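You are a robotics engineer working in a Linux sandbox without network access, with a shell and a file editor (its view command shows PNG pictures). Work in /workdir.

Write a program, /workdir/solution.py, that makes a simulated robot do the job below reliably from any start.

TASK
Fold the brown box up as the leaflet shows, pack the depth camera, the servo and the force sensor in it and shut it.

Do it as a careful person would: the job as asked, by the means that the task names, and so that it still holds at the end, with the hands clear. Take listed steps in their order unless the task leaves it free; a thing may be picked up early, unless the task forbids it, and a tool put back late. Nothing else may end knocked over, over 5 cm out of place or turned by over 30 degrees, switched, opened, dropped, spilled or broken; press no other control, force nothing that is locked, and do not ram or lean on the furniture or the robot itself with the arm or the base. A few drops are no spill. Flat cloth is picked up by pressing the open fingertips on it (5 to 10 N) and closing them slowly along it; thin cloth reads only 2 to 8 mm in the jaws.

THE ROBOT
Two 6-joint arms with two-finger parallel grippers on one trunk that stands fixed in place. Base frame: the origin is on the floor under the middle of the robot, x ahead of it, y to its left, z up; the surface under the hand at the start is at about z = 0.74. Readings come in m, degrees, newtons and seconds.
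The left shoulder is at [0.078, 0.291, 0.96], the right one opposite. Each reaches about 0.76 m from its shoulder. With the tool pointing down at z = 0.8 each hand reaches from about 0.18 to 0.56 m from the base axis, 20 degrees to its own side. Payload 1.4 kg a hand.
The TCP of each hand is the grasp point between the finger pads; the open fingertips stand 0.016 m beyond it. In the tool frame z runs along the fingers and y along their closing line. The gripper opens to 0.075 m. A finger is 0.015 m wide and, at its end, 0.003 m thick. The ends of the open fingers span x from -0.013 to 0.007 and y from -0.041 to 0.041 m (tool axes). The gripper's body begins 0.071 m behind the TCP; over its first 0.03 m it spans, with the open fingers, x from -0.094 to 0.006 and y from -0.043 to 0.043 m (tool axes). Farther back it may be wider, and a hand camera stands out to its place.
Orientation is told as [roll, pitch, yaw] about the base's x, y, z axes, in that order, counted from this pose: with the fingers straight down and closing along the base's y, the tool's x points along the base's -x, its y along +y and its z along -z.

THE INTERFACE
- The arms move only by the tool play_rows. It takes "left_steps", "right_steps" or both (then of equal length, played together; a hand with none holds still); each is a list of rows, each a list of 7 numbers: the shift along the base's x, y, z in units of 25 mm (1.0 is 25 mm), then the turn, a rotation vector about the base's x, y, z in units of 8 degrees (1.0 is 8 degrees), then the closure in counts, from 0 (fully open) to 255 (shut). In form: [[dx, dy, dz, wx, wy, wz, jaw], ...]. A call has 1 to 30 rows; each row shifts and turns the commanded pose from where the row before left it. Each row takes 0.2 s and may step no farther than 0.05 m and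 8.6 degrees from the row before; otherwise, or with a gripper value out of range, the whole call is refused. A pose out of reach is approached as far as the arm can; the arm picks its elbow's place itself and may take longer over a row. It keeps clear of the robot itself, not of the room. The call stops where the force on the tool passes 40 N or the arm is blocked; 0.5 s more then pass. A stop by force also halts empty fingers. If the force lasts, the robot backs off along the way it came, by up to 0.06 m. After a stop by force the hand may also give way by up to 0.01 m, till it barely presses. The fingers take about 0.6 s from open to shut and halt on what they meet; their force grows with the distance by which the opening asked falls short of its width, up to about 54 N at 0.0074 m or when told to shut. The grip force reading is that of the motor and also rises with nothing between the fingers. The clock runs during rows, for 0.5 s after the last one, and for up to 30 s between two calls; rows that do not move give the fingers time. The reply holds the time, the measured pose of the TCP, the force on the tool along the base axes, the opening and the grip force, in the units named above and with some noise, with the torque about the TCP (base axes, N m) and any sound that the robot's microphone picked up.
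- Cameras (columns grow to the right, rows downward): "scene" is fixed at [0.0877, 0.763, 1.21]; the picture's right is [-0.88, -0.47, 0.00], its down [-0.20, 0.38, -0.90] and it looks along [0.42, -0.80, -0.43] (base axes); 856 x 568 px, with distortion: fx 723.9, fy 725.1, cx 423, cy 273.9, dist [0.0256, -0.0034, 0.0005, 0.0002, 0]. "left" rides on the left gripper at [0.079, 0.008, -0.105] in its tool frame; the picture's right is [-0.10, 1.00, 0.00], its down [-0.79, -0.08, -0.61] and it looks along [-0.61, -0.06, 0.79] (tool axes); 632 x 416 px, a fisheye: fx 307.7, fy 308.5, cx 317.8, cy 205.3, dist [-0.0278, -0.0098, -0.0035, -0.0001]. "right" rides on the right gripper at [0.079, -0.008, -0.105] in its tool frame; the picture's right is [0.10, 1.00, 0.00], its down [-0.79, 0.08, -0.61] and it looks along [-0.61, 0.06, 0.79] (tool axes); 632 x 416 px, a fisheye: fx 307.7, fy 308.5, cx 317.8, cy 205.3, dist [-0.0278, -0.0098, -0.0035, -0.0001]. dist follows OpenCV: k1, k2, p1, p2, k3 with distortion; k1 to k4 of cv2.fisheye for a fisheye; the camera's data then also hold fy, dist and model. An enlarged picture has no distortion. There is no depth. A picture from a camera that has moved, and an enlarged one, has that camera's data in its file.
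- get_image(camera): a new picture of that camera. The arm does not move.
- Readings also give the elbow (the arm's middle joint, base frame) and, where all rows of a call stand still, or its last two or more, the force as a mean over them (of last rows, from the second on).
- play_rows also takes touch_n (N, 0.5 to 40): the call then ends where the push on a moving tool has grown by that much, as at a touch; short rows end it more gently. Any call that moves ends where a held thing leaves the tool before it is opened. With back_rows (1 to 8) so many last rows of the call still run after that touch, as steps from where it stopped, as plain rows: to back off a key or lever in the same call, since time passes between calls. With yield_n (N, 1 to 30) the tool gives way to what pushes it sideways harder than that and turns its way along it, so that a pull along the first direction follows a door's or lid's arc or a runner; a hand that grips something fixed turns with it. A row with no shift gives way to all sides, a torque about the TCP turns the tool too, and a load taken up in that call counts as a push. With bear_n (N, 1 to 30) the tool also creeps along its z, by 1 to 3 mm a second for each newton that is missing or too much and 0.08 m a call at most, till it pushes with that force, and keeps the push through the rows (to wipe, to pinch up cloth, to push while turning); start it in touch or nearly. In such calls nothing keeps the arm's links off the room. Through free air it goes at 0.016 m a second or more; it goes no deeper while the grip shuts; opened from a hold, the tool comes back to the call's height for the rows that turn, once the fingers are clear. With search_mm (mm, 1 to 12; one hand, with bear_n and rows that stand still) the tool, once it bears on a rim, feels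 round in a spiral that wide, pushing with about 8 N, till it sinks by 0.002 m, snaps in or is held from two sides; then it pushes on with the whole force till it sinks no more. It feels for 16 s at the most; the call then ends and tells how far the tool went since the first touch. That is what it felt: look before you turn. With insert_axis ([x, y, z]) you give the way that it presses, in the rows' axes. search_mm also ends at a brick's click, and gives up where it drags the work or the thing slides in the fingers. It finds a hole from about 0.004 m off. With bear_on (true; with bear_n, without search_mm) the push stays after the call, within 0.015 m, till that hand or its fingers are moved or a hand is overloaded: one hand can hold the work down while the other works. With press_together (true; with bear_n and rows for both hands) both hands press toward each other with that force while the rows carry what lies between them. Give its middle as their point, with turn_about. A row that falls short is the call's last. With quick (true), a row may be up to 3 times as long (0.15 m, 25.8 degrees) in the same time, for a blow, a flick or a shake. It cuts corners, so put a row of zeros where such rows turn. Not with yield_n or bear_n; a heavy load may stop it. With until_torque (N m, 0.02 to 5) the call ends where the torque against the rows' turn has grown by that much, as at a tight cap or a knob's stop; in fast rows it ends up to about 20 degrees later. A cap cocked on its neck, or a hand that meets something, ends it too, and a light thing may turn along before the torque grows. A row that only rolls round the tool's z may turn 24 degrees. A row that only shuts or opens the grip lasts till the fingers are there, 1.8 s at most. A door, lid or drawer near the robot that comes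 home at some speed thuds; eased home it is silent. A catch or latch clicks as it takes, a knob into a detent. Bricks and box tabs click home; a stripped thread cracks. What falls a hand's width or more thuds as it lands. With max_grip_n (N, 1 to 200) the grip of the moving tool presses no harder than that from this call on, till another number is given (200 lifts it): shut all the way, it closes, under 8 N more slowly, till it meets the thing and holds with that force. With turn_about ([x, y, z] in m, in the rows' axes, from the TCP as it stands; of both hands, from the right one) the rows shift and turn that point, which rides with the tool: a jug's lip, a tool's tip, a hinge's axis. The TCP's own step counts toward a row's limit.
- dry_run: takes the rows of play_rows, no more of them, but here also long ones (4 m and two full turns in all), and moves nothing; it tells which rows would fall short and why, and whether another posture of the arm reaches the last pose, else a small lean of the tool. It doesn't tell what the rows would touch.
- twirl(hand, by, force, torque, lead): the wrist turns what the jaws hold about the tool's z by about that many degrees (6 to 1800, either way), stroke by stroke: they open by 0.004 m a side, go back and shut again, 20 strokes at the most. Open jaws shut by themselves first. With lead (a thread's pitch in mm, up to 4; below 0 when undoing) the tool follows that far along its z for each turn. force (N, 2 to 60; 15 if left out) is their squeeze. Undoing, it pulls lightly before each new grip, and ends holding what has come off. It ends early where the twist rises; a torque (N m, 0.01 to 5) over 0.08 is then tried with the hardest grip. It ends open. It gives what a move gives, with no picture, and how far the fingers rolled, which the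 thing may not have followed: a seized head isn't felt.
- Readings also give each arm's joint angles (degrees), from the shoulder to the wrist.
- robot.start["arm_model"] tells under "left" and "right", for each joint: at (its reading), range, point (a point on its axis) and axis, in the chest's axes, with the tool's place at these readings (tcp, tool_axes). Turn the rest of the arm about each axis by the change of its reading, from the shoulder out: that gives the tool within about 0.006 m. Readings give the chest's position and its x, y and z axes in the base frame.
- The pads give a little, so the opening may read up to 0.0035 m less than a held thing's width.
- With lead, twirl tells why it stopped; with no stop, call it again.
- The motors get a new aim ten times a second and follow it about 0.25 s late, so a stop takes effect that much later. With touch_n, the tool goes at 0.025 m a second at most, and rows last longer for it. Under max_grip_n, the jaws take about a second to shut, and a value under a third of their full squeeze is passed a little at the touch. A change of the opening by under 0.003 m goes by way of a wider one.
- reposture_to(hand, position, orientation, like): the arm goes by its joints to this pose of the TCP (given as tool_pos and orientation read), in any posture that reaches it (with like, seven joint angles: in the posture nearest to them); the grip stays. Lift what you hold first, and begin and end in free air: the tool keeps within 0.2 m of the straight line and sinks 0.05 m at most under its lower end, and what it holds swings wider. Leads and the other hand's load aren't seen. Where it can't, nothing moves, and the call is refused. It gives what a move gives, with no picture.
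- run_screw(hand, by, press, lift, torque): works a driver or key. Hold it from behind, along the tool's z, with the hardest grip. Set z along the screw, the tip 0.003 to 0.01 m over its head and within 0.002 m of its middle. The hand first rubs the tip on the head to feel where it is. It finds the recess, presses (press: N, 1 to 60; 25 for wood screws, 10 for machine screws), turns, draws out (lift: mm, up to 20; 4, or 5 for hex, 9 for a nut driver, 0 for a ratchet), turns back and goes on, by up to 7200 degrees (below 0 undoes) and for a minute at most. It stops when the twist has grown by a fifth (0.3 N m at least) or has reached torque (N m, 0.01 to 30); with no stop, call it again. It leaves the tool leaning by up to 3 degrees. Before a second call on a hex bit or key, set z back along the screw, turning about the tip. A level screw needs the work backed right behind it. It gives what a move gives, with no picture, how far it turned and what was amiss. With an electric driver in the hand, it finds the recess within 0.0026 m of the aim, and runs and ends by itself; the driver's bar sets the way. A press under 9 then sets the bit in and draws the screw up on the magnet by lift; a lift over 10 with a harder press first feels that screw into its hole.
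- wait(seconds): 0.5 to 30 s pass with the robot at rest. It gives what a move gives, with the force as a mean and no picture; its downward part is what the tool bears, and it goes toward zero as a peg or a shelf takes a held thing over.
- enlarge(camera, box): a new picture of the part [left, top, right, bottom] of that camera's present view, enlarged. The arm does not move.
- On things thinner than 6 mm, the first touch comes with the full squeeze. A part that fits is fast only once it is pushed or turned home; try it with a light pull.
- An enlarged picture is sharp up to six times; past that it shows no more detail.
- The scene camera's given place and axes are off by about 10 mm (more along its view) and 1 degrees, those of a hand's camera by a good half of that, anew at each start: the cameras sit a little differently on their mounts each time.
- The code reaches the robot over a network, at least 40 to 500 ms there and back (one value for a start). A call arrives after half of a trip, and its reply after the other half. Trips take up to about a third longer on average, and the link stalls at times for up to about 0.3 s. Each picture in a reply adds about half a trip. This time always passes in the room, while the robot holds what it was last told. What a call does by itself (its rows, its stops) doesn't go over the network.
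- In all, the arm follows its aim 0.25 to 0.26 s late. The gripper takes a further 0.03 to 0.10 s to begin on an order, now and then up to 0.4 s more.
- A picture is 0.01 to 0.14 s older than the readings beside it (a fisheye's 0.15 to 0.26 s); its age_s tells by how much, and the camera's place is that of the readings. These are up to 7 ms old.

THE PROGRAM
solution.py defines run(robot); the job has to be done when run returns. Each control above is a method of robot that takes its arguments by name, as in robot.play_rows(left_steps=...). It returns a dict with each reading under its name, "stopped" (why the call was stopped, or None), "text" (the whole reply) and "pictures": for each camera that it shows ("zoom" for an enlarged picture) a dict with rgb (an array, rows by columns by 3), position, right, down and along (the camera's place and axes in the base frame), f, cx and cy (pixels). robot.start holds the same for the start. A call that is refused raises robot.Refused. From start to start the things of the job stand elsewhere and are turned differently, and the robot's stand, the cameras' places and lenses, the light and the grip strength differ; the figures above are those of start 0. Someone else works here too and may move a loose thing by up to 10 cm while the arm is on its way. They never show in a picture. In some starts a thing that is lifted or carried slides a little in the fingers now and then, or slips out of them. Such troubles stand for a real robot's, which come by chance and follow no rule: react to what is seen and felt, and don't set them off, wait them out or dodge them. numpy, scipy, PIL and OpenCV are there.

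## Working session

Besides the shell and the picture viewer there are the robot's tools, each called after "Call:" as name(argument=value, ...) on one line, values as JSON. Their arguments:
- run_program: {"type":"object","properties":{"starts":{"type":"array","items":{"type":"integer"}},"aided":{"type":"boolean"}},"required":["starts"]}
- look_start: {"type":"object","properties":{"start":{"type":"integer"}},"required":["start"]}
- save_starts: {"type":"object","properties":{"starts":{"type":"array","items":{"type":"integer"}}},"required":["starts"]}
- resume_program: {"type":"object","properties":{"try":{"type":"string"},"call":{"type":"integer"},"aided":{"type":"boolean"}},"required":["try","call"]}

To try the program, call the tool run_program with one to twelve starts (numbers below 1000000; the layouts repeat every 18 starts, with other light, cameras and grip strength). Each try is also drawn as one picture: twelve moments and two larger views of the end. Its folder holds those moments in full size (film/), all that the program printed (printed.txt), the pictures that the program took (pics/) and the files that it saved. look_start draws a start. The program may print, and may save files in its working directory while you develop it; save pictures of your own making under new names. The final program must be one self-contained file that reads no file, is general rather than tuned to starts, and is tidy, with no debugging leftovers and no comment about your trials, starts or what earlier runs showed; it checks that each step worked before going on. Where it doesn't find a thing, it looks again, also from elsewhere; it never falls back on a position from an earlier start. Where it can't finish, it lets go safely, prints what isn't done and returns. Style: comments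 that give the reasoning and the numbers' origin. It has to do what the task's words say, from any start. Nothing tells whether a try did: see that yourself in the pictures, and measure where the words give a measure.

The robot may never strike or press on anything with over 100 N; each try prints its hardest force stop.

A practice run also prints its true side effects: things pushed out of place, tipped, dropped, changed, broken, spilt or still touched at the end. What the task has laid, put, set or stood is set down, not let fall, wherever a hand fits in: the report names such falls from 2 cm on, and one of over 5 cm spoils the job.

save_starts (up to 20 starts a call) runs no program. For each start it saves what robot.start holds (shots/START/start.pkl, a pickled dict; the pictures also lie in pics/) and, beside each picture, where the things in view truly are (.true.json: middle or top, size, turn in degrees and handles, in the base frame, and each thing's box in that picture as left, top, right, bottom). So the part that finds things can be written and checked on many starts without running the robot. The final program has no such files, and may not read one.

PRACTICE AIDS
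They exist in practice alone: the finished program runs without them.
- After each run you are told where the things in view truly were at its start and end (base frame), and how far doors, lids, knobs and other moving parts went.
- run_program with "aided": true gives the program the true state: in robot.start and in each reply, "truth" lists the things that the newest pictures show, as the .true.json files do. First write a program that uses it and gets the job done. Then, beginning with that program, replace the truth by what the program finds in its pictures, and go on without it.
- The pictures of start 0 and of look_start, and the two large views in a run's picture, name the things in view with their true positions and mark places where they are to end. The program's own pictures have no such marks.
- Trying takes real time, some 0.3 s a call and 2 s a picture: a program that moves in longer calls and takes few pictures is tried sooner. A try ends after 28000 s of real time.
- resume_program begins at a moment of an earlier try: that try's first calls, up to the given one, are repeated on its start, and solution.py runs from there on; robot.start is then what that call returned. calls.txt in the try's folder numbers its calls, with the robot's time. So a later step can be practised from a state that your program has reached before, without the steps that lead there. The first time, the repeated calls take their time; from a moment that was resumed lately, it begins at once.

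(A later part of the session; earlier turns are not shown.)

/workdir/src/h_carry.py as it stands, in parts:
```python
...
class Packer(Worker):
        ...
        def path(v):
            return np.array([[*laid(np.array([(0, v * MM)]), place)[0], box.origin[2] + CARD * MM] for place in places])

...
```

Call:
run_program(starts=[162,165,166,169,171,178,18006,90008,180011,360012,540001,720017], aided=false)

```text
start 162: the program ran to its end; ended at 1934 s after 1166 calls; force stops 0; side effects: none; picture: runs/077_start162/film.png
truly, at the start (base frame, m): brown box middle [0.514, 0.03, 0.741], turned -169.0 degrees; depth camera middle [0.509, -0.331, 0.75], turned 34.0 degrees; brown box inside top [0.514, 0.028, 0.743], turned -169.0 degrees; servo middle [0.5, 0.39, 0.75], turned -44.0 degrees; force sensor middle [0.416, 0.334, 0.749], turned 169.0 degrees; brown box right front ear middle [0.384, 0.1, 0.741], turned to -0.0 degrees (shut 90.0, open 0.0); brown box right side middle [0.402, 0.008, 0.741], turned to 0.0 degrees (shut 90.0, open 0.0); brown box right back ear middle [0.42, -0.082, 0.741], turned to 0.0 degrees (shut 90.0, open 0.0); brown box inner wall middle [0.486, 0.17, 0.741], turned to 0.0 degrees (shut 90.0, open 0.0); brown box wall top middle [0.491, 0.145, 0.741], turned to 0.0 degrees (shut 90.0, open 0.0); brown box front wall middle [0.496, 0.12, 0.741], turned to -0.0 degrees (shut 90.0, open 0.0); brown box right lid wing middle [0.447, -0.168, 0.741], turned to 0.0 degrees (shut 90.0, open 0.0); brown box back wall middle [0.532, -0.06, 0.741], turned to -0.0 degrees (shut 90.0, open 0.0); brown box lid middle [0.548, -0.145, 0.741], turned to -0.0 degrees (shut 90.0, open 0.0); brown box left front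 ear middle [0.608, 0.144, 0.741], turned to -0.0 degrees (shut 90.0, open 0.0); brown box lid flap middle [0.564, -0.226, 0.741], turned to 0.0 degrees (shut 90.0, open 0.0)
truly, at the end (base frame, m): brown box middle [0.401, 0.075, 0.741], turned -180.0 degrees; brown box inside top [0.401, 0.073, 0.743], turned -180.0 degrees; brown box wall top middle [0.401, 0.141, 0.787], turned to 83.3 degrees (shut 90.0, open 0.0); brown box front wall middle [0.401, 0.144, 0.764], turned to 89.4 degrees (shut 90.0, open 0.0); brown box inner wall middle [0.401, 0.137, 0.765], turned to 96.2 degrees (shut 90.0, open 0.0); brown box lid flap middle [0.401, 0.133, 0.767], turned to 85.6 degrees (shut 90.0, open 0.0); brown box right side middle [0.31, 0.074, 0.764], turned to 89.3 degrees (shut 90.0, open 0.0); brown box right lid wing middle [0.314, 0.07, 0.769], turned to 89.7 degrees (shut 90.0, open 0.0); brown box lid middle [0.401, 0.068, 0.786], turned to 93.5 degrees (shut 90.0, open 0.0)
truly, parts that move: brown box right front ear turns from 90 (shut) to 0 (open) degrees: -0 at the start, -12.9 to 152.5 on the way, 89.6 at the end; brown box right side turns from 90 (shut) to 0 (open) degrees: 0 at the start, 0 to 140.6 on the way, 89.3 at the end; brown box right back ear turns from 90 (shut) to 0 (open) degrees: 0 at the start, -12.9 to 149.3 on the way, 89.5 at the end; brown box inner wall turns from 90 (shut) to 0 (open) degrees: 0 at the start, 0 to 110 on the way, 96.2 at the end; brown box wall top turns from 90 (shut) to 0 (open) degrees: 0 at the start, -0.2 to 97.8 on the way, 83.3 at the end; brown box front wall turns from 90 (shut) to 0 (open) degrees: -0 at the start, -0.3 to 90.6 on the way, 89.4 at the end; brown box right lid wing turns from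 90 (shut) to 0 (open) degrees: 0 at the start, 0 to 151.4 on the way, 89.7 at the end; brown box back wall turns from 90 (shut) to 0 (open) degrees: -0 at the start, -0.6 to 90.6 on the way, 87.3 at the end
The box is folded, packed and shut.

start 165: the program ran to its end; ended at 1821 s after 1122 calls; force stops 1, the hardest at 40 N; side effects: none; picture: runs/077_start165/film.png
truly, at the start (base frame, m): brown box middle [0.336, 0.061, 0.741], turned -155.0 degrees; depth camera middle [0.436, -0.336, 0.75], turned 10.0 degrees; brown box inside top [0.337, 0.059, 0.743], turned -155.0 degrees; servo middle [0.368, 0.387, 0.75], turned -136.0 degrees; force sensor middle [0.251, 0.277, 0.749], turned -132.0 degrees; brown box right lid wing middle [0.317, -0.147, 0.741], turned to 0.0 degrees (shut 90.0, open 0.0); brown box right back ear middle [0.27, -0.07, 0.741], turned to 0.0 degrees (shut 90.0, open 0.0); brown box inner wall middle [0.276, 0.191, 0.741], turned to 0.0 degrees (shut 90.0, open 0.0); brown box lid middle [0.41, -0.101, 0.741], turned to -0.0 degrees (shut 90.0, open 0.0); brown box back wall middle [0.374, -0.023, 0.741], turned to -0.0 degrees (shut 90.0, open 0.0); brown box wall top middle [0.287, 0.168, 0.741], turned to -0.0 degrees (shut 90.0, open 0.0); brown box front wall middle [0.297, 0.144, 0.741], turned to -0.0 degrees (shut 90.0, open 0.0); brown box left front ear middle [0.4, 0.194, 0.741], turned to -0.0 degrees (shut 90.0, open 0.0); brown box lid flap middle [0.445, -0.176, 0.741], turned to 0.0 degrees (shut 90.0, open 0.0); brown box right side middle [0.232, 0.013, 0.741], turned to 0.0 degrees (shut 90.0, open 0.0); brown box left lid wing middle [0.506, -0.06, 0.741], turned to 0.0 degrees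 (shut 90.0, open 0.0)
truly, at the end (base frame, m): brown box inside top [0.408, 0.047, 0.743], turned -175.0 degrees; brown box wall top middle [0.402, 0.114, 0.787], turned to 81.8 degrees (shut 90.0, open 0.0); brown box front wall middle [0.402, 0.118, 0.764], turned to 89.4 degrees (shut 90.0, open 0.0); brown box inner wall middle [0.402, 0.111, 0.765], turned to 97.2 degrees (shut 90.0, open 0.0); brown box lid flap middle [0.403, 0.106, 0.768], turned to 86.6 degrees (shut 90.0, open 0.0); brown box right side middle [0.316, 0.041, 0.764], turned to 89.2 degrees (shut 90.0, open 0.0); brown box right lid wing middle [0.322, 0.037, 0.769], turned to 92.2 degrees (shut 90.0, open 0.0)
truly, parts that move: brown box right lid wing turns from 90 (shut) to 0 (open) degrees: 0 at the start, 0 to 156.2 on the way, 92.2 at the end; brown box right back ear turns from 90 (shut) to 0 (open) degrees: 0 at the start, -13.8 to 149.1 on the way, 89.5 at the end; brown box inner wall turns from 90 (shut) to 0 (open) degrees: 0 at the start, -0.1 to 109.8 on the way, 97.2 at the end; brown box lid turns from 90 (shut) to 0 (open) degrees: -0 at the start, -0.5 to 92.9 on the way, 92.9 at the end; brown box back wall turns from 90 (shut) to 0 (open) degrees: -0 at the start, -0.7 to 90.6 on the way, 87.2 at the end; brown box wall top turns from 90 (shut) to 0 (open) degrees: -0 at the start, -0.2 to 97.4 on the way, 81.8 at the end; brown box front wall turns from 90 (shut) to 0 (open) degrees: -0 at the start, -0.3 to 90.9 on the way, 89.4 at the end; brown box left front ear turns from 90 (shut) to 0 (open) degrees: -0 at the start, -8.6 to 157.3 on the way, 89.6 at the end
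The box is folded, packed and shut.

start 166: the program ran to its end; ended at 2021 s after 1112 calls; force stops 0; side effects: none; picture: runs/077_start166/film.png
truly, at the start (base frame, m): brown box middle [0.378, -0.006, 0.741], turned -158.0 degrees; depth camera middle [0.317, -0.532, 0.75], turned 51.0 degrees; brown box inside top [0.379, -0.007, 0.743], turned -158.0 degrees; servo middle [0.435, 0.214, 0.75], turned 153.0 degrees; force sensor middle [0.311, 0.177, 0.749], turned 1.0 degrees; brown box inner wall middle [0.324, 0.127, 0.741], turned to 0.0 degrees (shut 90.0, open 0.0); brown box right lid wing middle [0.351, -0.213, 0.741], turned to 0.0 degrees (shut 90.0, open 0.0); brown box wall top middle [0.334, 0.103, 0.741], turned to -0.0 degrees (shut 90.0, open 0.0); brown box front wall middle [0.343, 0.079, 0.741], turned to -0.0 degrees (shut 90.0, open 0.0); brown box right back ear middle [0.308, -0.133, 0.741], turned to 0.0 degrees (shut 90.0, open 0.0); brown box lid middle [0.446, -0.171, 0.741], turned to -0.0 degrees (shut 90.0, open 0.0); brown box right front ear middle [0.237, 0.038, 0.741], turned to -0.0 degrees (shut 90.0, open 0.0); brown box back wall middle [0.413, -0.091, 0.741], turned to -0.0 degrees (shut 90.0, open 0.0); brown box left front ear middle [0.448, 0.125, 0.741], turned to -0.0 degrees (shut 90.0, open 0.0); brown box lid flap middle [0.477, -0.246, 0.741], turned to 0.0 degrees (shut 90.0, open 0.0); brown box right side middle [0.273, -0.049, 0.741], turned to 0.0 degrees (shut 90.0, open 0.0)
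truly, at the end (base frame, m): brown box middle [0.423, 0.07, 0.741], turned -179.0 degrees; brown box wall top middle [0.422, 0.136, 0.787], turned to 82.7 degrees (shut 90.0, open 0.0); brown box front wall middle [0.422, 0.139, 0.764], turned to 89.4 degrees (shut 90.0, open 0.0); brown box inner wall middle [0.422, 0.132, 0.765], turned to 96.4 degrees (shut 90.0, open 0.0); brown box lid flap middle [0.422, 0.128, 0.769], turned to 86.8 degrees (shut 90.0, open 0.0); brown box right side middle [0.331, 0.069, 0.764], turned to 89.1 degrees (shut 90.0, open 0.0); brown box right lid wing middle [0.336, 0.064, 0.77], turned to 89.5 degrees (shut 90.0, open 0.0); brown box lid middle [0.423, 0.063, 0.787], turned to 92.7 degrees (shut 90.0, open 0.0)
truly, parts that move: brown box inner wall turns from 90 (shut) to 0 (open) degrees: 0 at the start, 0 to 110.2 on the way, 96.4 at the end; brown box right lid wing turns from 90 (shut) to 0 (open) degrees: 0 at the start, 0 to 152.2 on the way, 89.5 at the end; brown box wall top turns from 90 (shut) to 0 (open) degrees: -0 at the start, -0.2 to 97.2 on the way, 82.7 at the end; brown box front wall turns from 90 (shut) to 0 (open) degrees: -0 at the start, -0.3 to 90.5 on the way, 89.4 at the end; brown box right back ear turns from 90 (shut) to 0 (open) degrees: 0 at the start, -13.9 to 149.4 on the way, 89.4 at the end; brown box lid turns from 90 (shut) to 0 (open) degrees: -0 at the start, -1.4 to 92.7 on the way, 92.7 at the end; brown box right front ear turns from 90 (shut) to 0 (open) degrees: -0 at the start, -14 to 154.2 on the way, 89.6 at the end; brown box back wall turns from 90 (shut) to 0 (open) degrees: -0 at the start, -0.6 to 90.6 on the way, 87.2 at the end
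The box is folded, packed and shut.

start 169: the program ran to its end; ended at 2110 s after 1261 calls; force stops 2, the hardest at 40 N; side effects: none; picture: runs/077_start169/film.png
truly, at the start (base frame, m): brown box middle [0.424, 0.095, 0.741], turned -169.0 degrees; depth camera middle [0.313, -0.358, 0.75], turned -71.0 degrees; brown box inside top [0.424, 0.094, 0.743], turned -169.0 degrees; servo middle [0.23, 0.261, 0.75], turned 149.0 degrees; force sensor middle [0.318, 0.269, 0.749], turned -122.0 degrees; brown box right back ear middle [0.329, -0.015, 0.741], turned to 0.0 degrees (shut 90.0, open 0.0); brown box right lid wing middle [0.355, -0.102, 0.741], turned to 0.0 degrees (shut 90.0, open 0.0); brown box right side middle [0.312, 0.074, 0.741], turned to 0.0 degrees (shut 90.0, open 0.0); brown box right front ear middle [0.295, 0.167, 0.741], turned to -0.0 degrees (shut 90.0, open 0.0); brown box inner wall middle [0.398, 0.236, 0.741], turned to 0.0 degrees (shut 90.0, open 0.0); brown box wall top middle [0.402, 0.211, 0.741], turned to -0.0 degrees (shut 90.0, open 0.0); brown box front wall middle [0.407, 0.186, 0.741], turned to -0.0 degrees (shut 90.0, open 0.0); brown box back wall middle [0.441, 0.005, 0.741], turned to -0.0 degrees (shut 90.0, open 0.0); brown box lid middle [0.457, -0.08, 0.741], turned to -0.0 degrees (shut 90.0, open 0.0); brown box lid flap middle [0.472, -0.161, 0.741], turned to 0.0 degrees (shut 90.0, open 0.0); brown box left front ear middle [0.519, 0.209, 0.741], turned to -0.0 degrees (shut 90.0, open 0.0)
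truly, at the end (base frame, m): brown box middle [0.413, 0.069, 0.741], turned -180.0 degrees; brown box inside top [0.413, 0.067, 0.743], turned -180.0 degrees; brown box wall top middle [0.413, 0.135, 0.787], turned to 82.3 degrees (shut 90.0, open 0.0); brown box front wall middle [0.413, 0.138, 0.764], turned to 89.4 degrees (shut 90.0, open 0.0); brown box inner wall middle [0.413, 0.131, 0.765], turned to 96.9 degrees (shut 90.0, open 0.0); brown box lid flap middle [0.413, 0.127, 0.767], turned to 86.0 degrees (shut 90.0, open 0.0); brown box right side middle [0.321, 0.069, 0.764], turned to 89.2 degrees (shut 90.0, open 0.0); brown box right lid wing middle [0.326, 0.064, 0.769], turned to 90.5 degrees (shut 90.0, open 0.0); brown box lid middle [0.413, 0.062, 0.786], turned to 93.4 degrees (shut 90.0, open 0.0)
truly, parts that move: brown box right back ear turns from 90 (shut) to 0 (open) degrees: 0 at the start, -11 to 149.3 on the way, 89.3 at the end; brown box right lid wing turns from 90 (shut) to 0 (open) degrees: 0 at the start, 0 to 153 on the way, 90.5 at the end; brown box right side turns from 90 (shut) to 0 (open) degrees: 0 at the start, 0 to 141 on the way, 89.2 at the end; brown box right front ear turns from 90 (shut) to 0 (open) degrees: -0 at the start, -11 to 154.7 on the way, 89.6 at the end; brown box inner wall turns from 90 (shut) to 0 (open) degrees: 0 at the start, -0.1 to 110 on the way, 96.9 at the end; brown box wall top turns from 90 (shut) to 0 (open) degrees: -0 at the start, -0.4 to 98 on the way, 82.3 at the end; brown box front wall turns from 90 (shut) to 0 (open) degrees: -0 at the start, -0.3 to 90.9 on the way, 89.4 at the end; brown box back wall turns from 90 (shut) to 0 (open) degrees: -0 at the start, -0.6 to 90.6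 on the way, 87.2 at the end
The box is folded, packed and shut.

start 171: the program ran to its end; ended at 2195 s after 1245 calls; force stops 1, the hardest at 43 N; side effects: none; picture: runs/077_start171/film.png
truly, at the start (base frame, m): brown box middle [0.448, 0.078, 0.741], turned 157.0 degrees; depth camera middle [0.549, -0.3, 0.75], turned 81.0 degrees; brown box inside top [0.448, 0.076, 0.743], turned 157.0 degrees; servo middle [0.317, 0.255, 0.75], turned -45.0 degrees; force sensor middle [0.551, 0.241, 0.749], turned 119.0 degrees; brown box right lid wing middle [0.283, -0.049, 0.741], turned to 0.0 degrees (shut 90.0, open 0.0); brown box right back ear middle [0.308, 0.037, 0.741], turned to 0.0 degrees (shut 90.0, open 0.0); brown box right side middle [0.343, 0.122, 0.741], turned to 0.0 degrees (shut 90.0, open 0.0); brown box lid middle [0.38, -0.087, 0.741], turned to 0.0 degrees (shut 90.0, open 0.0); brown box right front ear middle [0.379, 0.209, 0.741], turned to -0.0 degrees (shut 90.0, open 0.0); brown box lid flap middle [0.348, -0.163, 0.741], turned to 0.0 degrees (shut 90.0, open 0.0); brown box back wall middle [0.413, -0.007, 0.741], turned to -0.0 degrees (shut 90.0, open 0.0); brown box front wall middle [0.484, 0.162, 0.741], turned to -0.0 degrees (shut 90.0, open 0.0); brown box left lid wing middle [0.474, -0.129, 0.741], turned to 0.0 degrees (shut 90.0, open 0.0); brown box wall top middle [0.494, 0.186, 0.741], turned to -0.0 degrees (shut 90.0, open 0.0); brown box inner wall middle [0.503, 0.21, 0.741], turned to 0.0 degrees (shut 90.0, open 0.0)
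truly, at the end (base frame, m): brown box middle [0.409, 0.07, 0.741], turned -179.0 degrees; brown box wall top middle [0.408, 0.136, 0.787], turned to 82.7 degrees (shut 90.0, open 0.0); brown box front wall middle [0.408, 0.14, 0.764], turned to 89.4 degrees (shut 90.0, open 0.0); brown box inner wall middle [0.408, 0.133, 0.765], turned to 97.0 degrees (shut 90.0, open 0.0); brown box lid flap middle [0.408, 0.128, 0.769], turned to 86.2 degrees (shut 90.0, open 0.0); brown box right side middle [0.318, 0.069, 0.764], turned to 89.7 degrees (shut 90.0, open 0.0); brown box right lid wing middle [0.322, 0.065, 0.77], turned to 88.2 degrees (shut 90.0, open 0.0); brown box lid middle [0.409, 0.063, 0.787], turned to 92.7 degrees (shut 90.0, open 0.0)
truly, parts that move: brown box right lid wing turns from 90 (shut) to 0 (open) degrees: 0 at the start, 0 to 150.3 on the way, 88.2 at the end; brown box right back ear turns from 90 (shut) to 0 (open) degrees: 0 at the start, -14.1 to 150.4 on the way, 89.4 at the end; brown box right side turns from 90 (shut) to 0 (open) degrees: 0 at the start, 0 to 141.2 on the way, 89.7 at the end; brown box lid turns from 90 (shut) to 0 (open) degrees: 0 at the start, -0.6 to 92.7 on the way, 92.7 at the end; brown box right front ear turns from 90 (shut) to 0 (open) degrees: -0 at the start, -14.1 to 150.3 on the way, 89.6 at the end; brown box lid flap turns from 90 (shut) to 0 (open) degrees: 0 at the start, 0 to 108.8 on the way, 86.2 at the end; brown box back wall turns from 90 (shut) to 0 (open) degrees: -0 at the start, -0.6 to 90.6 on the way, 87.2 at the end; brown box front wall turns from 90 (shut) to 0 (open) degrees: -0 at the start, -0.3 to 90.7 on the way, 89.4 at the end
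The box is folded, packed and shut.

start 178: the program ran to its end; ended at 2423 s after 1297 calls; force stops 0; side effects: none; picture: runs/077_start178/film.png
truly, at the start (base frame, m): brown box middle [0.427, -0.07, 0.741], turned -154.0 degrees; depth camera middle [0.444, -0.382, 0.75], turned 73.0 degrees; brown box inside top [0.427, -0.071, 0.743], turned -154.0 degrees; servo middle [0.357, 0.274, 0.75], turned 71.0 degrees; force sensor middle [0.479, 0.184, 0.749], turned -102.0 degrees; brown box right back ear middle [0.364, -0.201, 0.741], turned to 0.0 degrees (shut 90.0, open 0.0); brown box right side middle [0.324, -0.119, 0.741], turned to 0.0 degrees (shut 90.0, open 0.0); brown box inner wall middle [0.365, 0.059, 0.741], turned to 0.0 degrees (shut 90.0, open 0.0); brown box back wall middle [0.466, -0.152, 0.741], turned to -0.0 degrees (shut 90.0, open 0.0); brown box wall top middle [0.376, 0.037, 0.741], turned to -0.0 degrees (shut 90.0, open 0.0); brown box right lid wing middle [0.412, -0.278, 0.741], turned to 0.0 degrees (shut 90.0, open 0.0); brown box front wall middle [0.387, 0.013, 0.741], turned to -0.0 degrees (shut 90.0, open 0.0); brown box right front ear middle [0.283, -0.034, 0.741], turned to -0.0 degrees (shut 90.0, open 0.0); brown box lid middle [0.504, -0.23, 0.741], turned to -0.0 degrees (shut 90.0, open 0.0); brown box left front ear middle [0.488, 0.065, 0.741], turned to -0.0 degrees (shut 90.0, open 0.0); brown box left back ear middle [0.569, -0.102, 0.741], turned to 0.0 degrees (shut 90.0, open 0.0)
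truly, at the end (base frame, m): brown box middle [0.406, 0.078, 0.741], turned -179.0 degrees; brown box inside top [0.406, 0.076, 0.743], turned -179.0 degrees; brown box wall top middle [0.405, 0.144, 0.787], turned to 82.4 degrees (shut 90.0, open 0.0); brown box front wall middle [0.405, 0.147, 0.764], turned to 89.4 degrees (shut 90.0, open 0.0); brown box inner wall middle [0.405, 0.14, 0.765], turned to 96.6 degrees (shut 90.0, open 0.0); brown box lid flap middle [0.405, 0.135, 0.768], turned to 86.5 degrees (shut 90.0, open 0.0); brown box right side middle [0.314, 0.076, 0.764], turned to 89.2 degrees (shut 90.0, open 0.0); brown box right lid wing middle [0.32, 0.072, 0.769], turned to 92.7 degrees (shut 90.0, open 0.0); brown box lid middle [0.406, 0.071, 0.786], turned to 93.0 degrees (shut 90.0, open 0.0)
truly, parts that move: brown box right back ear turns from 90 (shut) to 0 (open) degrees: 0 at the start, -10 to 150.4 on the way, 89.4 at the end; brown box right side turns from 90 (shut) to 0 (open) degrees: 0 at the start, 0 to 139.2 on the way, 89.2 at the end; brown box inner wall turns from 90 (shut) to 0 (open) degrees: 0 at the start, 0 to 109.3 on the way, 96.6 at the end; brown box back wall turns from 90 (shut) to 0 (open) degrees: -0 at the start, -0.7 to 90.6 on the way, 87.2 at the end; brown box wall top turns from 90 (shut) to 0 (open) degrees: -0 at the start, -0.4 to 97.3 on the way, 82.4 at the end; brown box right lid wing turns from 90 (shut) to 0 (open) degrees: 0 at the start, 0 to 156.8 on the way, 92.7 at the end; brown box front wall turns from 90 (shut) to 0 (open) degrees: -0 at the start, -0.3 to 90.6 on the way, 89.4 at the end; brown box right front ear turns from 90 (shut) to 0 (open) degrees: -0 at the start, -10 to 155.7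 on the way, 89.6 at the end
The box is folded, packed and shut.

start 18006: the program ran to its end; ended at 1991 s after 1225 calls; force stops 0; side effects: none; picture: runs/077_start18006/film.png
truly, at the start (base frame, m): brown box middle [0.382, -0.057, 0.741], turned -156.0 degrees; depth camera middle [0.273, -0.378, 0.75], turned -25.0 degrees; brown box inside top [0.382, -0.059, 0.743], turned -156.0 degrees; servo middle [0.338, 0.31, 0.75], turned -15.0 degrees; force sensor middle [0.208, 0.145, 0.749], turned -21.0 degrees; brown box right back ear middle [0.316, -0.188, 0.741], turned to 0.0 degrees (shut 90.0, open 0.0); brown box inner wall middle [0.323, 0.073, 0.741], turned to 0.0 degrees (shut 90.0, open 0.0); brown box right lid wing middle [0.362, -0.265, 0.741], turned to 0.0 degrees (shut 90.0, open 0.0); brown box wall top middle [0.333, 0.05, 0.741], turned to -0.0 degrees (shut 90.0, open 0.0); brown box back wall middle [0.42, -0.141, 0.741], turned to -0.0 degrees (shut 90.0, open 0.0); brown box front wall middle [0.344, 0.026, 0.741], turned to -0.0 degrees (shut 90.0, open 0.0); brown box right side middle [0.278, -0.105, 0.741], turned to 0.0 degrees (shut 90.0, open 0.0); brown box lid middle [0.455, -0.22, 0.741], turned to -0.0 degrees (shut 90.0, open 0.0); brown box left front ear middle [0.447, 0.075, 0.741], turned to -0.0 degrees (shut 90.0, open 0.0); brown box right front ear middle [0.239, -0.019, 0.741], turned to -0.0 degrees (shut 90.0, open 0.0); brown box lid flap middle [0.489, -0.295, 0.741], turned to 0.0 degrees (shut 90.0, open 0.0)
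truly, at the end (base frame, m): brown box middle [0.413, 0.069, 0.741], turned -179.0 degrees; brown box inside top [0.414, 0.067, 0.743], turned -179.0 degrees; brown box wall top middle [0.412, 0.135, 0.787], turned to 83.0 degrees (shut 90.0, open 0.0); brown box front wall middle [0.412, 0.138, 0.764], turned to 89.4 degrees (shut 90.0, open 0.0); brown box inner wall middle [0.412, 0.131, 0.765], turned to 96.1 degrees (shut 90.0, open 0.0); brown box lid flap middle [0.413, 0.127, 0.766], turned to 85.7 degrees (shut 90.0, open 0.0); brown box right side middle [0.322, 0.067, 0.764], turned to 89.5 degrees (shut 90.0, open 0.0); brown box right lid wing middle [0.327, 0.063, 0.768], turned to 92.2 degrees (shut 90.0, open 0.0); brown box lid middle [0.414, 0.062, 0.785], turned to 93.8 degrees (shut 90.0, open 0.0)
truly, parts that move: brown box right back ear turns from 90 (shut) to 0 (open) degrees: 0 at the start, -13.2 to 151.1 on the way, 89.4 at the end; brown box inner wall turns from 90 (shut) to 0 (open) degrees: 0 at the start, -0.1 to 108.4 on the way, 96.1 at the end; brown box right lid wing turns from 90 (shut) to 0 (open) degrees: 0 at the start, 0 to 155.8 on the way, 92.2 at the end; brown box wall top turns from 90 (shut) to 0 (open) degrees: -0 at the start, -0.2 to 98.1 on the way, 83 at the end; brown box back wall turns from 90 (shut) to 0 (open) degrees: -0 at the start, -0.6 to 90.6 on the way, 87.3 at the end; brown box front wall turns from 90 (shut) to 0 (open) degrees: -0 at the start, -0.3 to 90.6 on the way, 89.4 at the end; brown box right side turns from 90 (shut) to 0 (open) degrees: 0 at the start, 0 to 140.7 on the way, 89.5 at the end; brown box lid turns from 90 (shut) to 0 (open) degrees: -0 at the start, -0.4 to 93.8 on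 the way, 93.8 at the end
The box is folded, packed and shut.

start 90008: the program ran to its end; ended at 2034 s after 1160 calls; force stops 1, the hardest at 40 N; side effects: none; picture: runs/077_start90008/film.png
truly, at the start (base frame, m): brown box middle [0.519, 0.061, 0.741], turned -154.0 degrees; depth camera middle [0.641, -0.317, 0.75], turned 135.0 degrees; brown box inside top [0.52, 0.059, 0.743], turned -154.0 degrees; servo middle [0.43, 0.274, 0.75], turned -47.0 degrees; force sensor middle [0.315, 0.235, 0.749], turned 98.0 degrees; brown box right front ear middle [0.375, 0.095, 0.741], turned to -0.0 degrees (shut 90.0, open 0.0); brown box inner wall middle [0.456, 0.189, 0.741], turned to 0.0 degrees (shut 90.0, open 0.0); brown box wall top middle [0.467, 0.166, 0.741], turned to -0.0 degrees (shut 90.0, open 0.0); brown box front wall middle [0.479, 0.143, 0.741], turned to -0.0 degrees (shut 90.0, open 0.0); brown box right side middle [0.416, 0.01, 0.741], turned to 0.0 degrees (shut 90.0, open 0.0); brown box left front ear middle [0.58, 0.196, 0.741], turned to -0.0 degrees (shut 90.0, open 0.0); brown box right back ear middle [0.457, -0.071, 0.741], turned to 0.0 degrees (shut 90.0, open 0.0); brown box left side middle [0.622, 0.111, 0.741], turned to 0.0 degrees (shut 90.0, open 0.0); brown box back wall middle [0.559, -0.022, 0.741], turned to -0.0 degrees (shut 90.0, open 0.0); brown box right lid wing middle [0.505, -0.148, 0.741], turned to 0.0 degrees (shut 90.0, open 0.0); brown box left back ear middle [0.661, 0.029, 0.741], turned to 0.0 degrees (shut 90.0, open 0.0)
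truly, at the end (base frame, m): brown box inside top [0.409, 0.063, 0.743], turned -179.0 degrees; brown box wall top middle [0.408, 0.131, 0.787], turned to 82.5 degrees (shut 90.0, open 0.0); brown box front wall middle [0.407, 0.134, 0.764], turned to 89.4 degrees (shut 90.0, open 0.0); brown box inner wall middle [0.408, 0.127, 0.765], turned to 97.1 degrees (shut 90.0, open 0.0); brown box lid flap middle [0.408, 0.123, 0.767], turned to 85.4 degrees (shut 90.0, open 0.0); brown box right side middle [0.317, 0.063, 0.764], turned to 89.3 degrees (shut 90.0, open 0.0); brown box right lid wing middle [0.322, 0.058, 0.769], turned to 87.6 degrees (shut 90.0, open 0.0); brown box lid middle [0.409, 0.058, 0.786], turned to 93.5 degrees (shut 90.0, open 0.0)
truly, parts that move: brown box right front ear turns from 90 (shut) to 0 (open) degrees: -0 at the start, -10.9 to 153.6 on the way, 89.6 at the end; brown box inner wall turns from 90 (shut) to 0 (open) degrees: 0 at the start, -0.2 to 109.8 on the way, 97.1 at the end; brown box wall top turns from 90 (shut) to 0 (open) degrees: -0 at the start, -0.2 to 98.1 on the way, 82.5 at the end; brown box front wall turns from 90 (shut) to 0 (open) degrees: -0 at the start, -0.3 to 91.1 on the way, 89.4 at the end; brown box right side turns from 90 (shut) to 0 (open) degrees: 0 at the start, 0 to 139.7 on the way, 89.3 at the end; brown box left front ear turns from 90 (shut) to 0 (open) degrees: -0 at the start, -13.3 to 156.5 on the way, 89.6 at the end; brown box right back ear turns from 90 (shut) to 0 (open) degrees: 0 at the start, -10.9 to 149.8 on the way, 89.5 at the end; brown box left side turns from 90 (shut) to 0 (open) degrees: 0 at the start, 0 to 142 on the way, 89.3 at the end
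The box is folded, packed and shut.

start 180011: the program ran to its end; ended at 2099 s after 1259 calls; force stops 4, the hardest at 45 N; side effects: none; picture: runs/077_start180011/film.png
truly, at the start (base frame, m): brown box middle [0.453, -0.004, 0.741], turned -24.0 degrees; depth camera middle [0.295, -0.354, 0.75], turned -50.0 degrees; brown box inside top [0.453, -0.002, 0.743], turned -24.0 degrees; servo middle [0.266, 0.202, 0.75], turned 32.0 degrees; force sensor middle [0.45, 0.329, 0.749], turned -95.0 degrees; brown box left front ear middle [0.31, -0.044, 0.741], turned to -0.0 degrees (shut 90.0, open 0.0); brown box inner wall middle [0.395, -0.135, 0.741], turned to 0.0 degrees (shut 90.0, open 0.0); brown box wall top middle [0.406, -0.111, 0.741], turned to -0.0 degrees (shut 90.0, open 0.0); brown box front wall middle [0.416, -0.088, 0.741], turned to -0.0 degrees (shut 90.0, open 0.0); brown box left side middle [0.348, 0.042, 0.741], turned to 0.0 degrees (shut 90.0, open 0.0); brown box left back ear middle [0.385, 0.126, 0.741], turned to 0.0 degrees (shut 90.0, open 0.0); brown box right front ear middle [0.52, -0.136, 0.741], turned to -0.0 degrees (shut 90.0, open 0.0); brown box left lid wing middle [0.43, 0.204, 0.741], turned to 0.0 degrees (shut 90.0, open 0.0); brown box right side middle [0.557, -0.049, 0.741], turned to 0.0 degrees (shut 90.0, open 0.0); brown box back wall middle [0.489, 0.081, 0.741], turned to -0.0 degrees (shut 90.0, open 0.0); brown box lid middle [0.524, 0.16, 0.741], turned to -0.0 degrees (shut 90.0, open 0.0)
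truly, at the end (base frame, m): brown box middle [0.404, -0.07, 0.741], turned 0.0 degrees; brown box left front ear middle [0.34, -0.136, 0.764], turned to 89.6 degrees (shut 90.0, open 0.0); brown box wall top middle [0.403, -0.136, 0.787], turned to 81.3 degrees (shut 90.0, open 0.0); brown box front wall middle [0.403, -0.14, 0.764], turned to 89.4 degrees (shut 90.0, open 0.0); brown box inner wall middle [0.403, -0.133, 0.765], turned to 97.7 degrees (shut 90.0, open 0.0); brown box left side middle [0.312, -0.07, 0.764], turned to 89.7 degrees (shut 90.0, open 0.0); brown box left lid wing middle [0.317, -0.064, 0.766], turned to 89.7 degrees (shut 90.0, open 0.0); brown box lid middle [0.404, -0.063, 0.783], turned to 95.6 degrees (shut 90.0, open 0.0)
truly, parts that move: brown box left front ear turns from 90 (shut) to 0 (open) degrees: -0 at the start, -12.6 to 155.7 on the way, 89.6 at the end; brown box inner wall turns from 90 (shut) to 0 (open) degrees: 0 at the start, -0.1 to 110 on the way, 97.7 at the end; brown box wall top turns from 90 (shut) to 0 (open) degrees: -0 at the start, -0.1 to 97.7 on the way, 81.3 at the end; brown box front wall turns from 90 (shut) to 0 (open) degrees: -0 at the start, -0.3 to 90.5 on the way, 89.4 at the end; brown box left side turns from 90 (shut) to 0 (open) degrees: 0 at the start, 0 to 140.6 on the way, 89.7 at the end; brown box left back ear turns from 90 (shut) to 0 (open) degrees: 0 at the start, -12.6 to 150.5 on the way, 89.4 at the end; brown box right front ear turns from 90 (shut) to 0 (open) degrees: -0 at the start, -14.8 to 155.9 on the way, 89.6 at the end; brown box left lid wing turns from 90 (shut) to 0 (open) degrees: 0 at the start, 0 to 152.1 on the way, 89.7 at the end
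pack the force sensor: the force sensor is not where it was expected; looking again
pack the force sensor: the force sensor is not where it was expected; looking again
The box is folded, packed and shut.

start 360012: the program ran to its end; ended at 2175 s after 1286 calls; force stops 4, the hardest at 45 N; side effects: none; picture: runs/077_start360012/film.png
truly, at the start (base frame, m): brown box middle [0.445, -0.088, 0.741], turned 174.0 degrees; depth camera middle [0.4, -0.495, 0.75], turned -95.0 degrees; brown box inside top [0.445, -0.09, 0.743], turned 174.0 degrees; servo middle [0.335, 0.106, 0.75], turned 89.0 degrees; force sensor middle [0.443, 0.105, 0.749], turned -168.0 degrees; brown box right front ear middle [0.341, 0.017, 0.741], turned to -0.0 degrees (shut 90.0, open 0.0); brown box inner wall middle [0.46, 0.054, 0.741], turned to 0.0 degrees (shut 90.0, open 0.0); brown box wall top middle [0.457, 0.029, 0.741], turned to -0.0 degrees (shut 90.0, open 0.0); brown box right back ear middle [0.322, -0.167, 0.741], turned to 0.0 degrees (shut 90.0, open 0.0); brown box right lid wing middle [0.323, -0.258, 0.741], turned to 0.0 degrees (shut 90.0, open 0.0); brown box front wall middle [0.455, 0.003, 0.741], turned to -0.0 degrees (shut 90.0, open 0.0); brown box right side middle [0.331, -0.076, 0.741], turned to 0.0 degrees (shut 90.0, open 0.0); brown box back wall middle [0.436, -0.179, 0.741], turned to -0.0 degrees (shut 90.0, open 0.0); brown box lid middle [0.427, -0.266, 0.741], turned to -0.0 degrees (shut 90.0, open 0.0); brown box lid flap middle [0.418, -0.347, 0.741], turned to 0.0 degrees (shut 90.0, open 0.0); brown box left lid wing middle [0.53, -0.279, 0.741], turned to 0.0 degrees (shut 90.0, open 0.0)
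truly, at the end (base frame, m): brown box middle [0.421, 0.065, 0.741], turned -179.0 degrees; brown box wall top middle [0.42, 0.131, 0.787], turned to 81.7 degrees (shut 90.0, open 0.0); brown box front wall middle [0.42, 0.134, 0.764], turned to 89.4 degrees (shut 90.0, open 0.0); brown box inner wall middle [0.42, 0.127, 0.765], turned to 97.3 degrees (shut 90.0, open 0.0); brown box lid flap middle [0.42, 0.123, 0.768], turned to 86.5 degrees (shut 90.0, open 0.0); brown box right side middle [0.329, 0.064, 0.764], turned to 89.2 degrees (shut 90.0, open 0.0); brown box right lid wing middle [0.334, 0.06, 0.769], turned to 91.7 degrees (shut 90.0, open 0.0); brown box lid middle [0.421, 0.058, 0.786], turned to 93.0 degrees (shut 90.0, open 0.0)
truly, parts that move: brown box right front ear turns from 90 (shut) to 0 (open) degrees: -0 at the start, -7.4 to 151.3 on the way, 89.6 at the end; brown box inner wall turns from 90 (shut) to 0 (open) degrees: 0 at the start, 0 to 110.4 on the way, 97.3 at the end; brown box wall top turns from 90 (shut) to 0 (open) degrees: -0 at the start, -0.3 to 97.3 on the way, 81.7 at the end; brown box right back ear turns from 90 (shut) to 0 (open) degrees: 0 at the start, -7.3 to 149.9 on the way, 89.5 at the end; brown box right lid wing turns from 90 (shut) to 0 (open) degrees: 0 at the start, 0 to 155 on the way, 91.7 at the end; brown box front wall turns from 90 (shut) to 0 (open) degrees: -0 at the start, -0.3 to 90.5 on the way, 89.4 at the end; brown box right side turns from 90 (shut) to 0 (open) degrees: 0 at the start, 0 to 138 on the way, 89.2 at the end; brown box back wall turns from 90 (shut) to 0 (open) degrees: -0 at the start, -0.9 to 90.6 on the way, 87.2 at the end
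The box is folded, packed and shut.

start 540001: the program ran to its end; ended at 2278 s after 1296 calls; force stops 1, the hardest at 40 N; side effects: none; picture: runs/077_start540001/film.png
truly, at the start (base frame, m): brown box middle [0.336, -0.061, 0.741], turned -153.0 degrees; depth camera middle [0.356, -0.464, 0.75], turned -171.0 degrees; brown box inside top [0.337, -0.062, 0.743], turned -153.0 degrees; servo middle [0.499, 0.259, 0.75], turned -87.0 degrees; force sensor middle [0.574, 0.187, 0.749], turned 70.0 degrees; brown box right back ear middle [0.277, -0.194, 0.741], turned to 0.0 degrees (shut 90.0, open 0.0); brown box right side middle [0.235, -0.113, 0.741], turned to 0.0 degrees (shut 90.0, open 0.0); brown box back wall middle [0.378, -0.142, 0.741], turned to -0.0 degrees (shut 90.0, open 0.0); brown box right lid wing middle [0.327, -0.269, 0.741], turned to 0.0 degrees (shut 90.0, open 0.0); brown box lid middle [0.418, -0.219, 0.741], turned to -0.0 degrees (shut 90.0, open 0.0); brown box right front ear middle [0.191, -0.029, 0.741], turned to -0.0 degrees (shut 90.0, open 0.0); brown box front wall middle [0.294, 0.021, 0.741], turned to -0.0 degrees (shut 90.0, open 0.0); brown box left back ear middle [0.479, -0.089, 0.741], turned to 0.0 degrees (shut 90.0, open 0.0); brown box wall top middle [0.282, 0.044, 0.741], turned to -0.0 degrees (shut 90.0, open 0.0); brown box left side middle [0.437, -0.008, 0.741], turned to 0.0 degrees (shut 90.0, open 0.0); brown box lid flap middle [0.456, -0.292, 0.741], turned to 0.0 degrees (shut 90.0, open 0.0)
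truly, at the end (base frame, m): brown box middle [0.425, 0.067, 0.741], turned -179.0 degrees; brown box wall top middle [0.424, 0.133, 0.787], turned to 82.2 degrees (shut 90.0, open 0.0); brown box front wall middle [0.423, 0.137, 0.764], turned to 89.4 degrees (shut 90.0, open 0.0); brown box inner wall middle [0.424, 0.13, 0.765], turned to 96.8 degrees (shut 90.0, open 0.0); brown box lid flap middle [0.424, 0.125, 0.768], turned to 86.5 degrees (shut 90.0, open 0.0); brown box right side middle [0.334, 0.066, 0.764], turned to 90.6 degrees (shut 90.0, open 0.0); brown box right lid wing middle [0.338, 0.061, 0.769], turned to 91.0 degrees (shut 90.0, open 0.0); brown box lid middle [0.425, 0.06, 0.786], turned to 93.0 degrees (shut 90.0, open 0.0)
truly, parts that move: brown box right back ear turns from 90 (shut) to 0 (open) degrees: 0 at the start, -7.2 to 152.7 on the way, 89.4 at the end; brown box right side turns from 90 (shut) to 0 (open) degrees: 0 at the start, 0 to 137.9 on the way, 90.6 at the end; brown box back wall turns from 90 (shut) to 0 (open) degrees: -0 at the start, -0.7 to 90.6 on the way, 87.2 at the end; brown box right lid wing turns from 90 (shut) to 0 (open) degrees: 0 at the start, 0 to 153.2 on the way, 91 at the end; brown box lid turns from 90 (shut) to 0 (open) degrees: -0 at the start, -0.4 to 93 on the way, 93 at the end; brown box right front ear turns from 90 (shut) to 0 (open) degrees: -0 at the start, -7.2 to 149.6 on the way, 89.6 at the end; brown box front wall turns from 90 (shut) to 0 (open) degrees: -0 at the start, -0.3 to 90.5 on the way, 89.4 at the end; brown box left back ear turns from 90 (shut) to 0 (open) degrees: 0 at the start, -11 to 147.2 on the way, 89.3 at the end
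The box is folded, packed and shut.

start 720017: the program ran to its end; ended at 2627 s after 1342 calls; force stops 1, the hardest at 40 N; side effects: none; picture: runs/077_start720017/film.png
truly, at the start (base frame, m): brown box middle [0.486, 0.037, 0.741], turned 153.0 degrees; depth camera middle [0.566, -0.294, 0.75], turned 173.0 degrees; brown box inside top [0.485, 0.036, 0.743], turned 153.0 degrees; servo middle [0.688, 0.246, 0.75], turned 53.0 degrees; force sensor middle [0.47, 0.27, 0.749], turned -67.0 degrees; brown box right lid wing middle [0.311, -0.077, 0.741], turned to 0.0 degrees (shut 90.0, open 0.0); brown box right front ear middle [0.427, 0.173, 0.741], turned to -0.0 degrees (shut 90.0, open 0.0); brown box lid middle [0.405, -0.122, 0.741], turned to -0.0 degrees (shut 90.0, open 0.0); brown box right side middle [0.384, 0.089, 0.741], turned to 0.0 degrees (shut 90.0, open 0.0); brown box lid flap middle [0.367, -0.195, 0.741], turned to 0.0 degrees (shut 90.0, open 0.0); brown box right back ear middle [0.343, 0.008, 0.741], turned to 0.0 degrees (shut 90.0, open 0.0); brown box back wall middle [0.444, -0.045, 0.741], turned to -0.0 degrees (shut 90.0, open 0.0); brown box front wall middle [0.527, 0.119, 0.741], turned to -0.0 degrees (shut 90.0, open 0.0); brown box wall top middle [0.539, 0.142, 0.741], turned to -0.0 degrees (shut 90.0, open 0.0); brown box left lid wing middle [0.496, -0.171, 0.741], turned to 0.0 degrees (shut 90.0, open 0.0); brown box inner wall middle [0.55, 0.165, 0.741], turned to 0.0 degrees (shut 90.0, open 0.0)
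truly, at the end (base frame, m): brown box middle [0.438, 0.067, 0.741], turned -179.0 degrees; brown box inside top [0.438, 0.065, 0.743], turned -179.0 degrees; brown box wall top middle [0.437, 0.133, 0.787], turned to 81.7 degrees (shut 90.0, open 0.0); brown box front wall middle [0.437, 0.136, 0.764], turned to 89.4 degrees (shut 90.0, open 0.0); brown box inner wall middle [0.437, 0.129, 0.765], turned to 97.3 degrees (shut 90.0, open 0.0); brown box lid flap middle [0.437, 0.124, 0.767], turned to 86.2 degrees (shut 90.0, open 0.0); brown box right side middle [0.347, 0.065, 0.764], turned to 89.2 degrees (shut 90.0, open 0.0); brown box right lid wing middle [0.352, 0.06, 0.769], turned to 91.9 degrees (shut 90.0, open 0.0)
truly, parts that move: brown box right lid wing turns from 90 (shut) to 0 (open) degrees: 0 at the start, 0 to 155.2 on the way, 91.9 at the end; brown box right front ear turns from 90 (shut) to 0 (open) degrees: -0 at the start, -6.1 to 151.7 on the way, 89.6 at the end; brown box lid turns from 90 (shut) to 0 (open) degrees: -0 at the start, -0.8 to 93.4 on the way, 93.4 at the end; brown box right side turns from 90 (shut) to 0 (open) degrees: 0 at the start, 0 to 137.6 on the way, 89.2 at the end; brown box lid flap turns from 90 (shut) to 0 (open) degrees: 0 at the start, 0 to 109.1 on the way, 86.2 at the end; brown box right back ear turns from 90 (shut) to 0 (open) degrees: 0 at the start, -6.1 to 150.3 on the way, 89.5 at the end; brown box back wall turns from 90 (shut) to 0 (open) degrees: -0 at the start, -0.7 to 90.6 on the way, 87.3 at the end; brown box front wall turns from 90 (shut) to 0 (open) degrees: -0 at the start, -0.3 to 90.5 on the way, 89.4 at the end
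fold a wing in: no posture reaches the work; looking again
The box is folded, packed and shut.
```

```bash
cd /workdir && python3 - <<'E'
import glob,os,cv2,numpy as np
def pics(d): return sorted((int(os.path.basename(f).split('_')[0]),f) for f in glob.glob(d+'/pics/*.png'))
A=[]
for d in sorted(glob.glob('runs/077_start*')):
    for n,f in pics(d)[::-1]:
        im=cv2.imread(f); b,g,r=np.float32(im).transpose(2,0,1)
        if ((r>2.2*g)&(r>2.2*b)&(r>90))[:330,110:530].sum()>300 and ((b>1.4*g)&(r>1.1*g)&(b>70))[:330,110:530].sum()>200: break
    im=im[0:330,110:530].copy(); cv2.putText(im,d.split('start')[1]+' #%d'%n,(5,25),0,0.8,(0,0,255),2); A.append(im)
cv2.imwrite('chk_077_packed.png',np.vstack([np.hstack(A[i:i+4]) for i in range(0,12,4)]))
P=pics('runs/077_start180011')[-44:]; print([n for n,_ in P]); B=[]
for n,f in P[:42]:
    im=cv2.resize(cv2.imread(f)[:,60:570],(255,208)); cv2.putText(im,str(n),(5,20),0,0.6,(0,0,255),2); B.append(im)
cv2.imwrite('chk_180011.png',np.vstack([np.hstack(B[i:i+7]) for i in range(0,42,7)]))
E
```

```text
[1084, 1092, 1095, 1105, 1115, 1120, 1129, 1139, 1142, 1151, 1156, 1157, 1160, 1161, 1164, 1165, 1168, 1169, 1175, 1187, 1192, 1193, 1196, 1197, 1200, 1201, 1204, 1205, 1210, 1221, 1232, 1237, 1258, 1274, 1284, 1303, 1311, 1312, 1315, 1316, 1319, 1320, 1323, 1324]
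```

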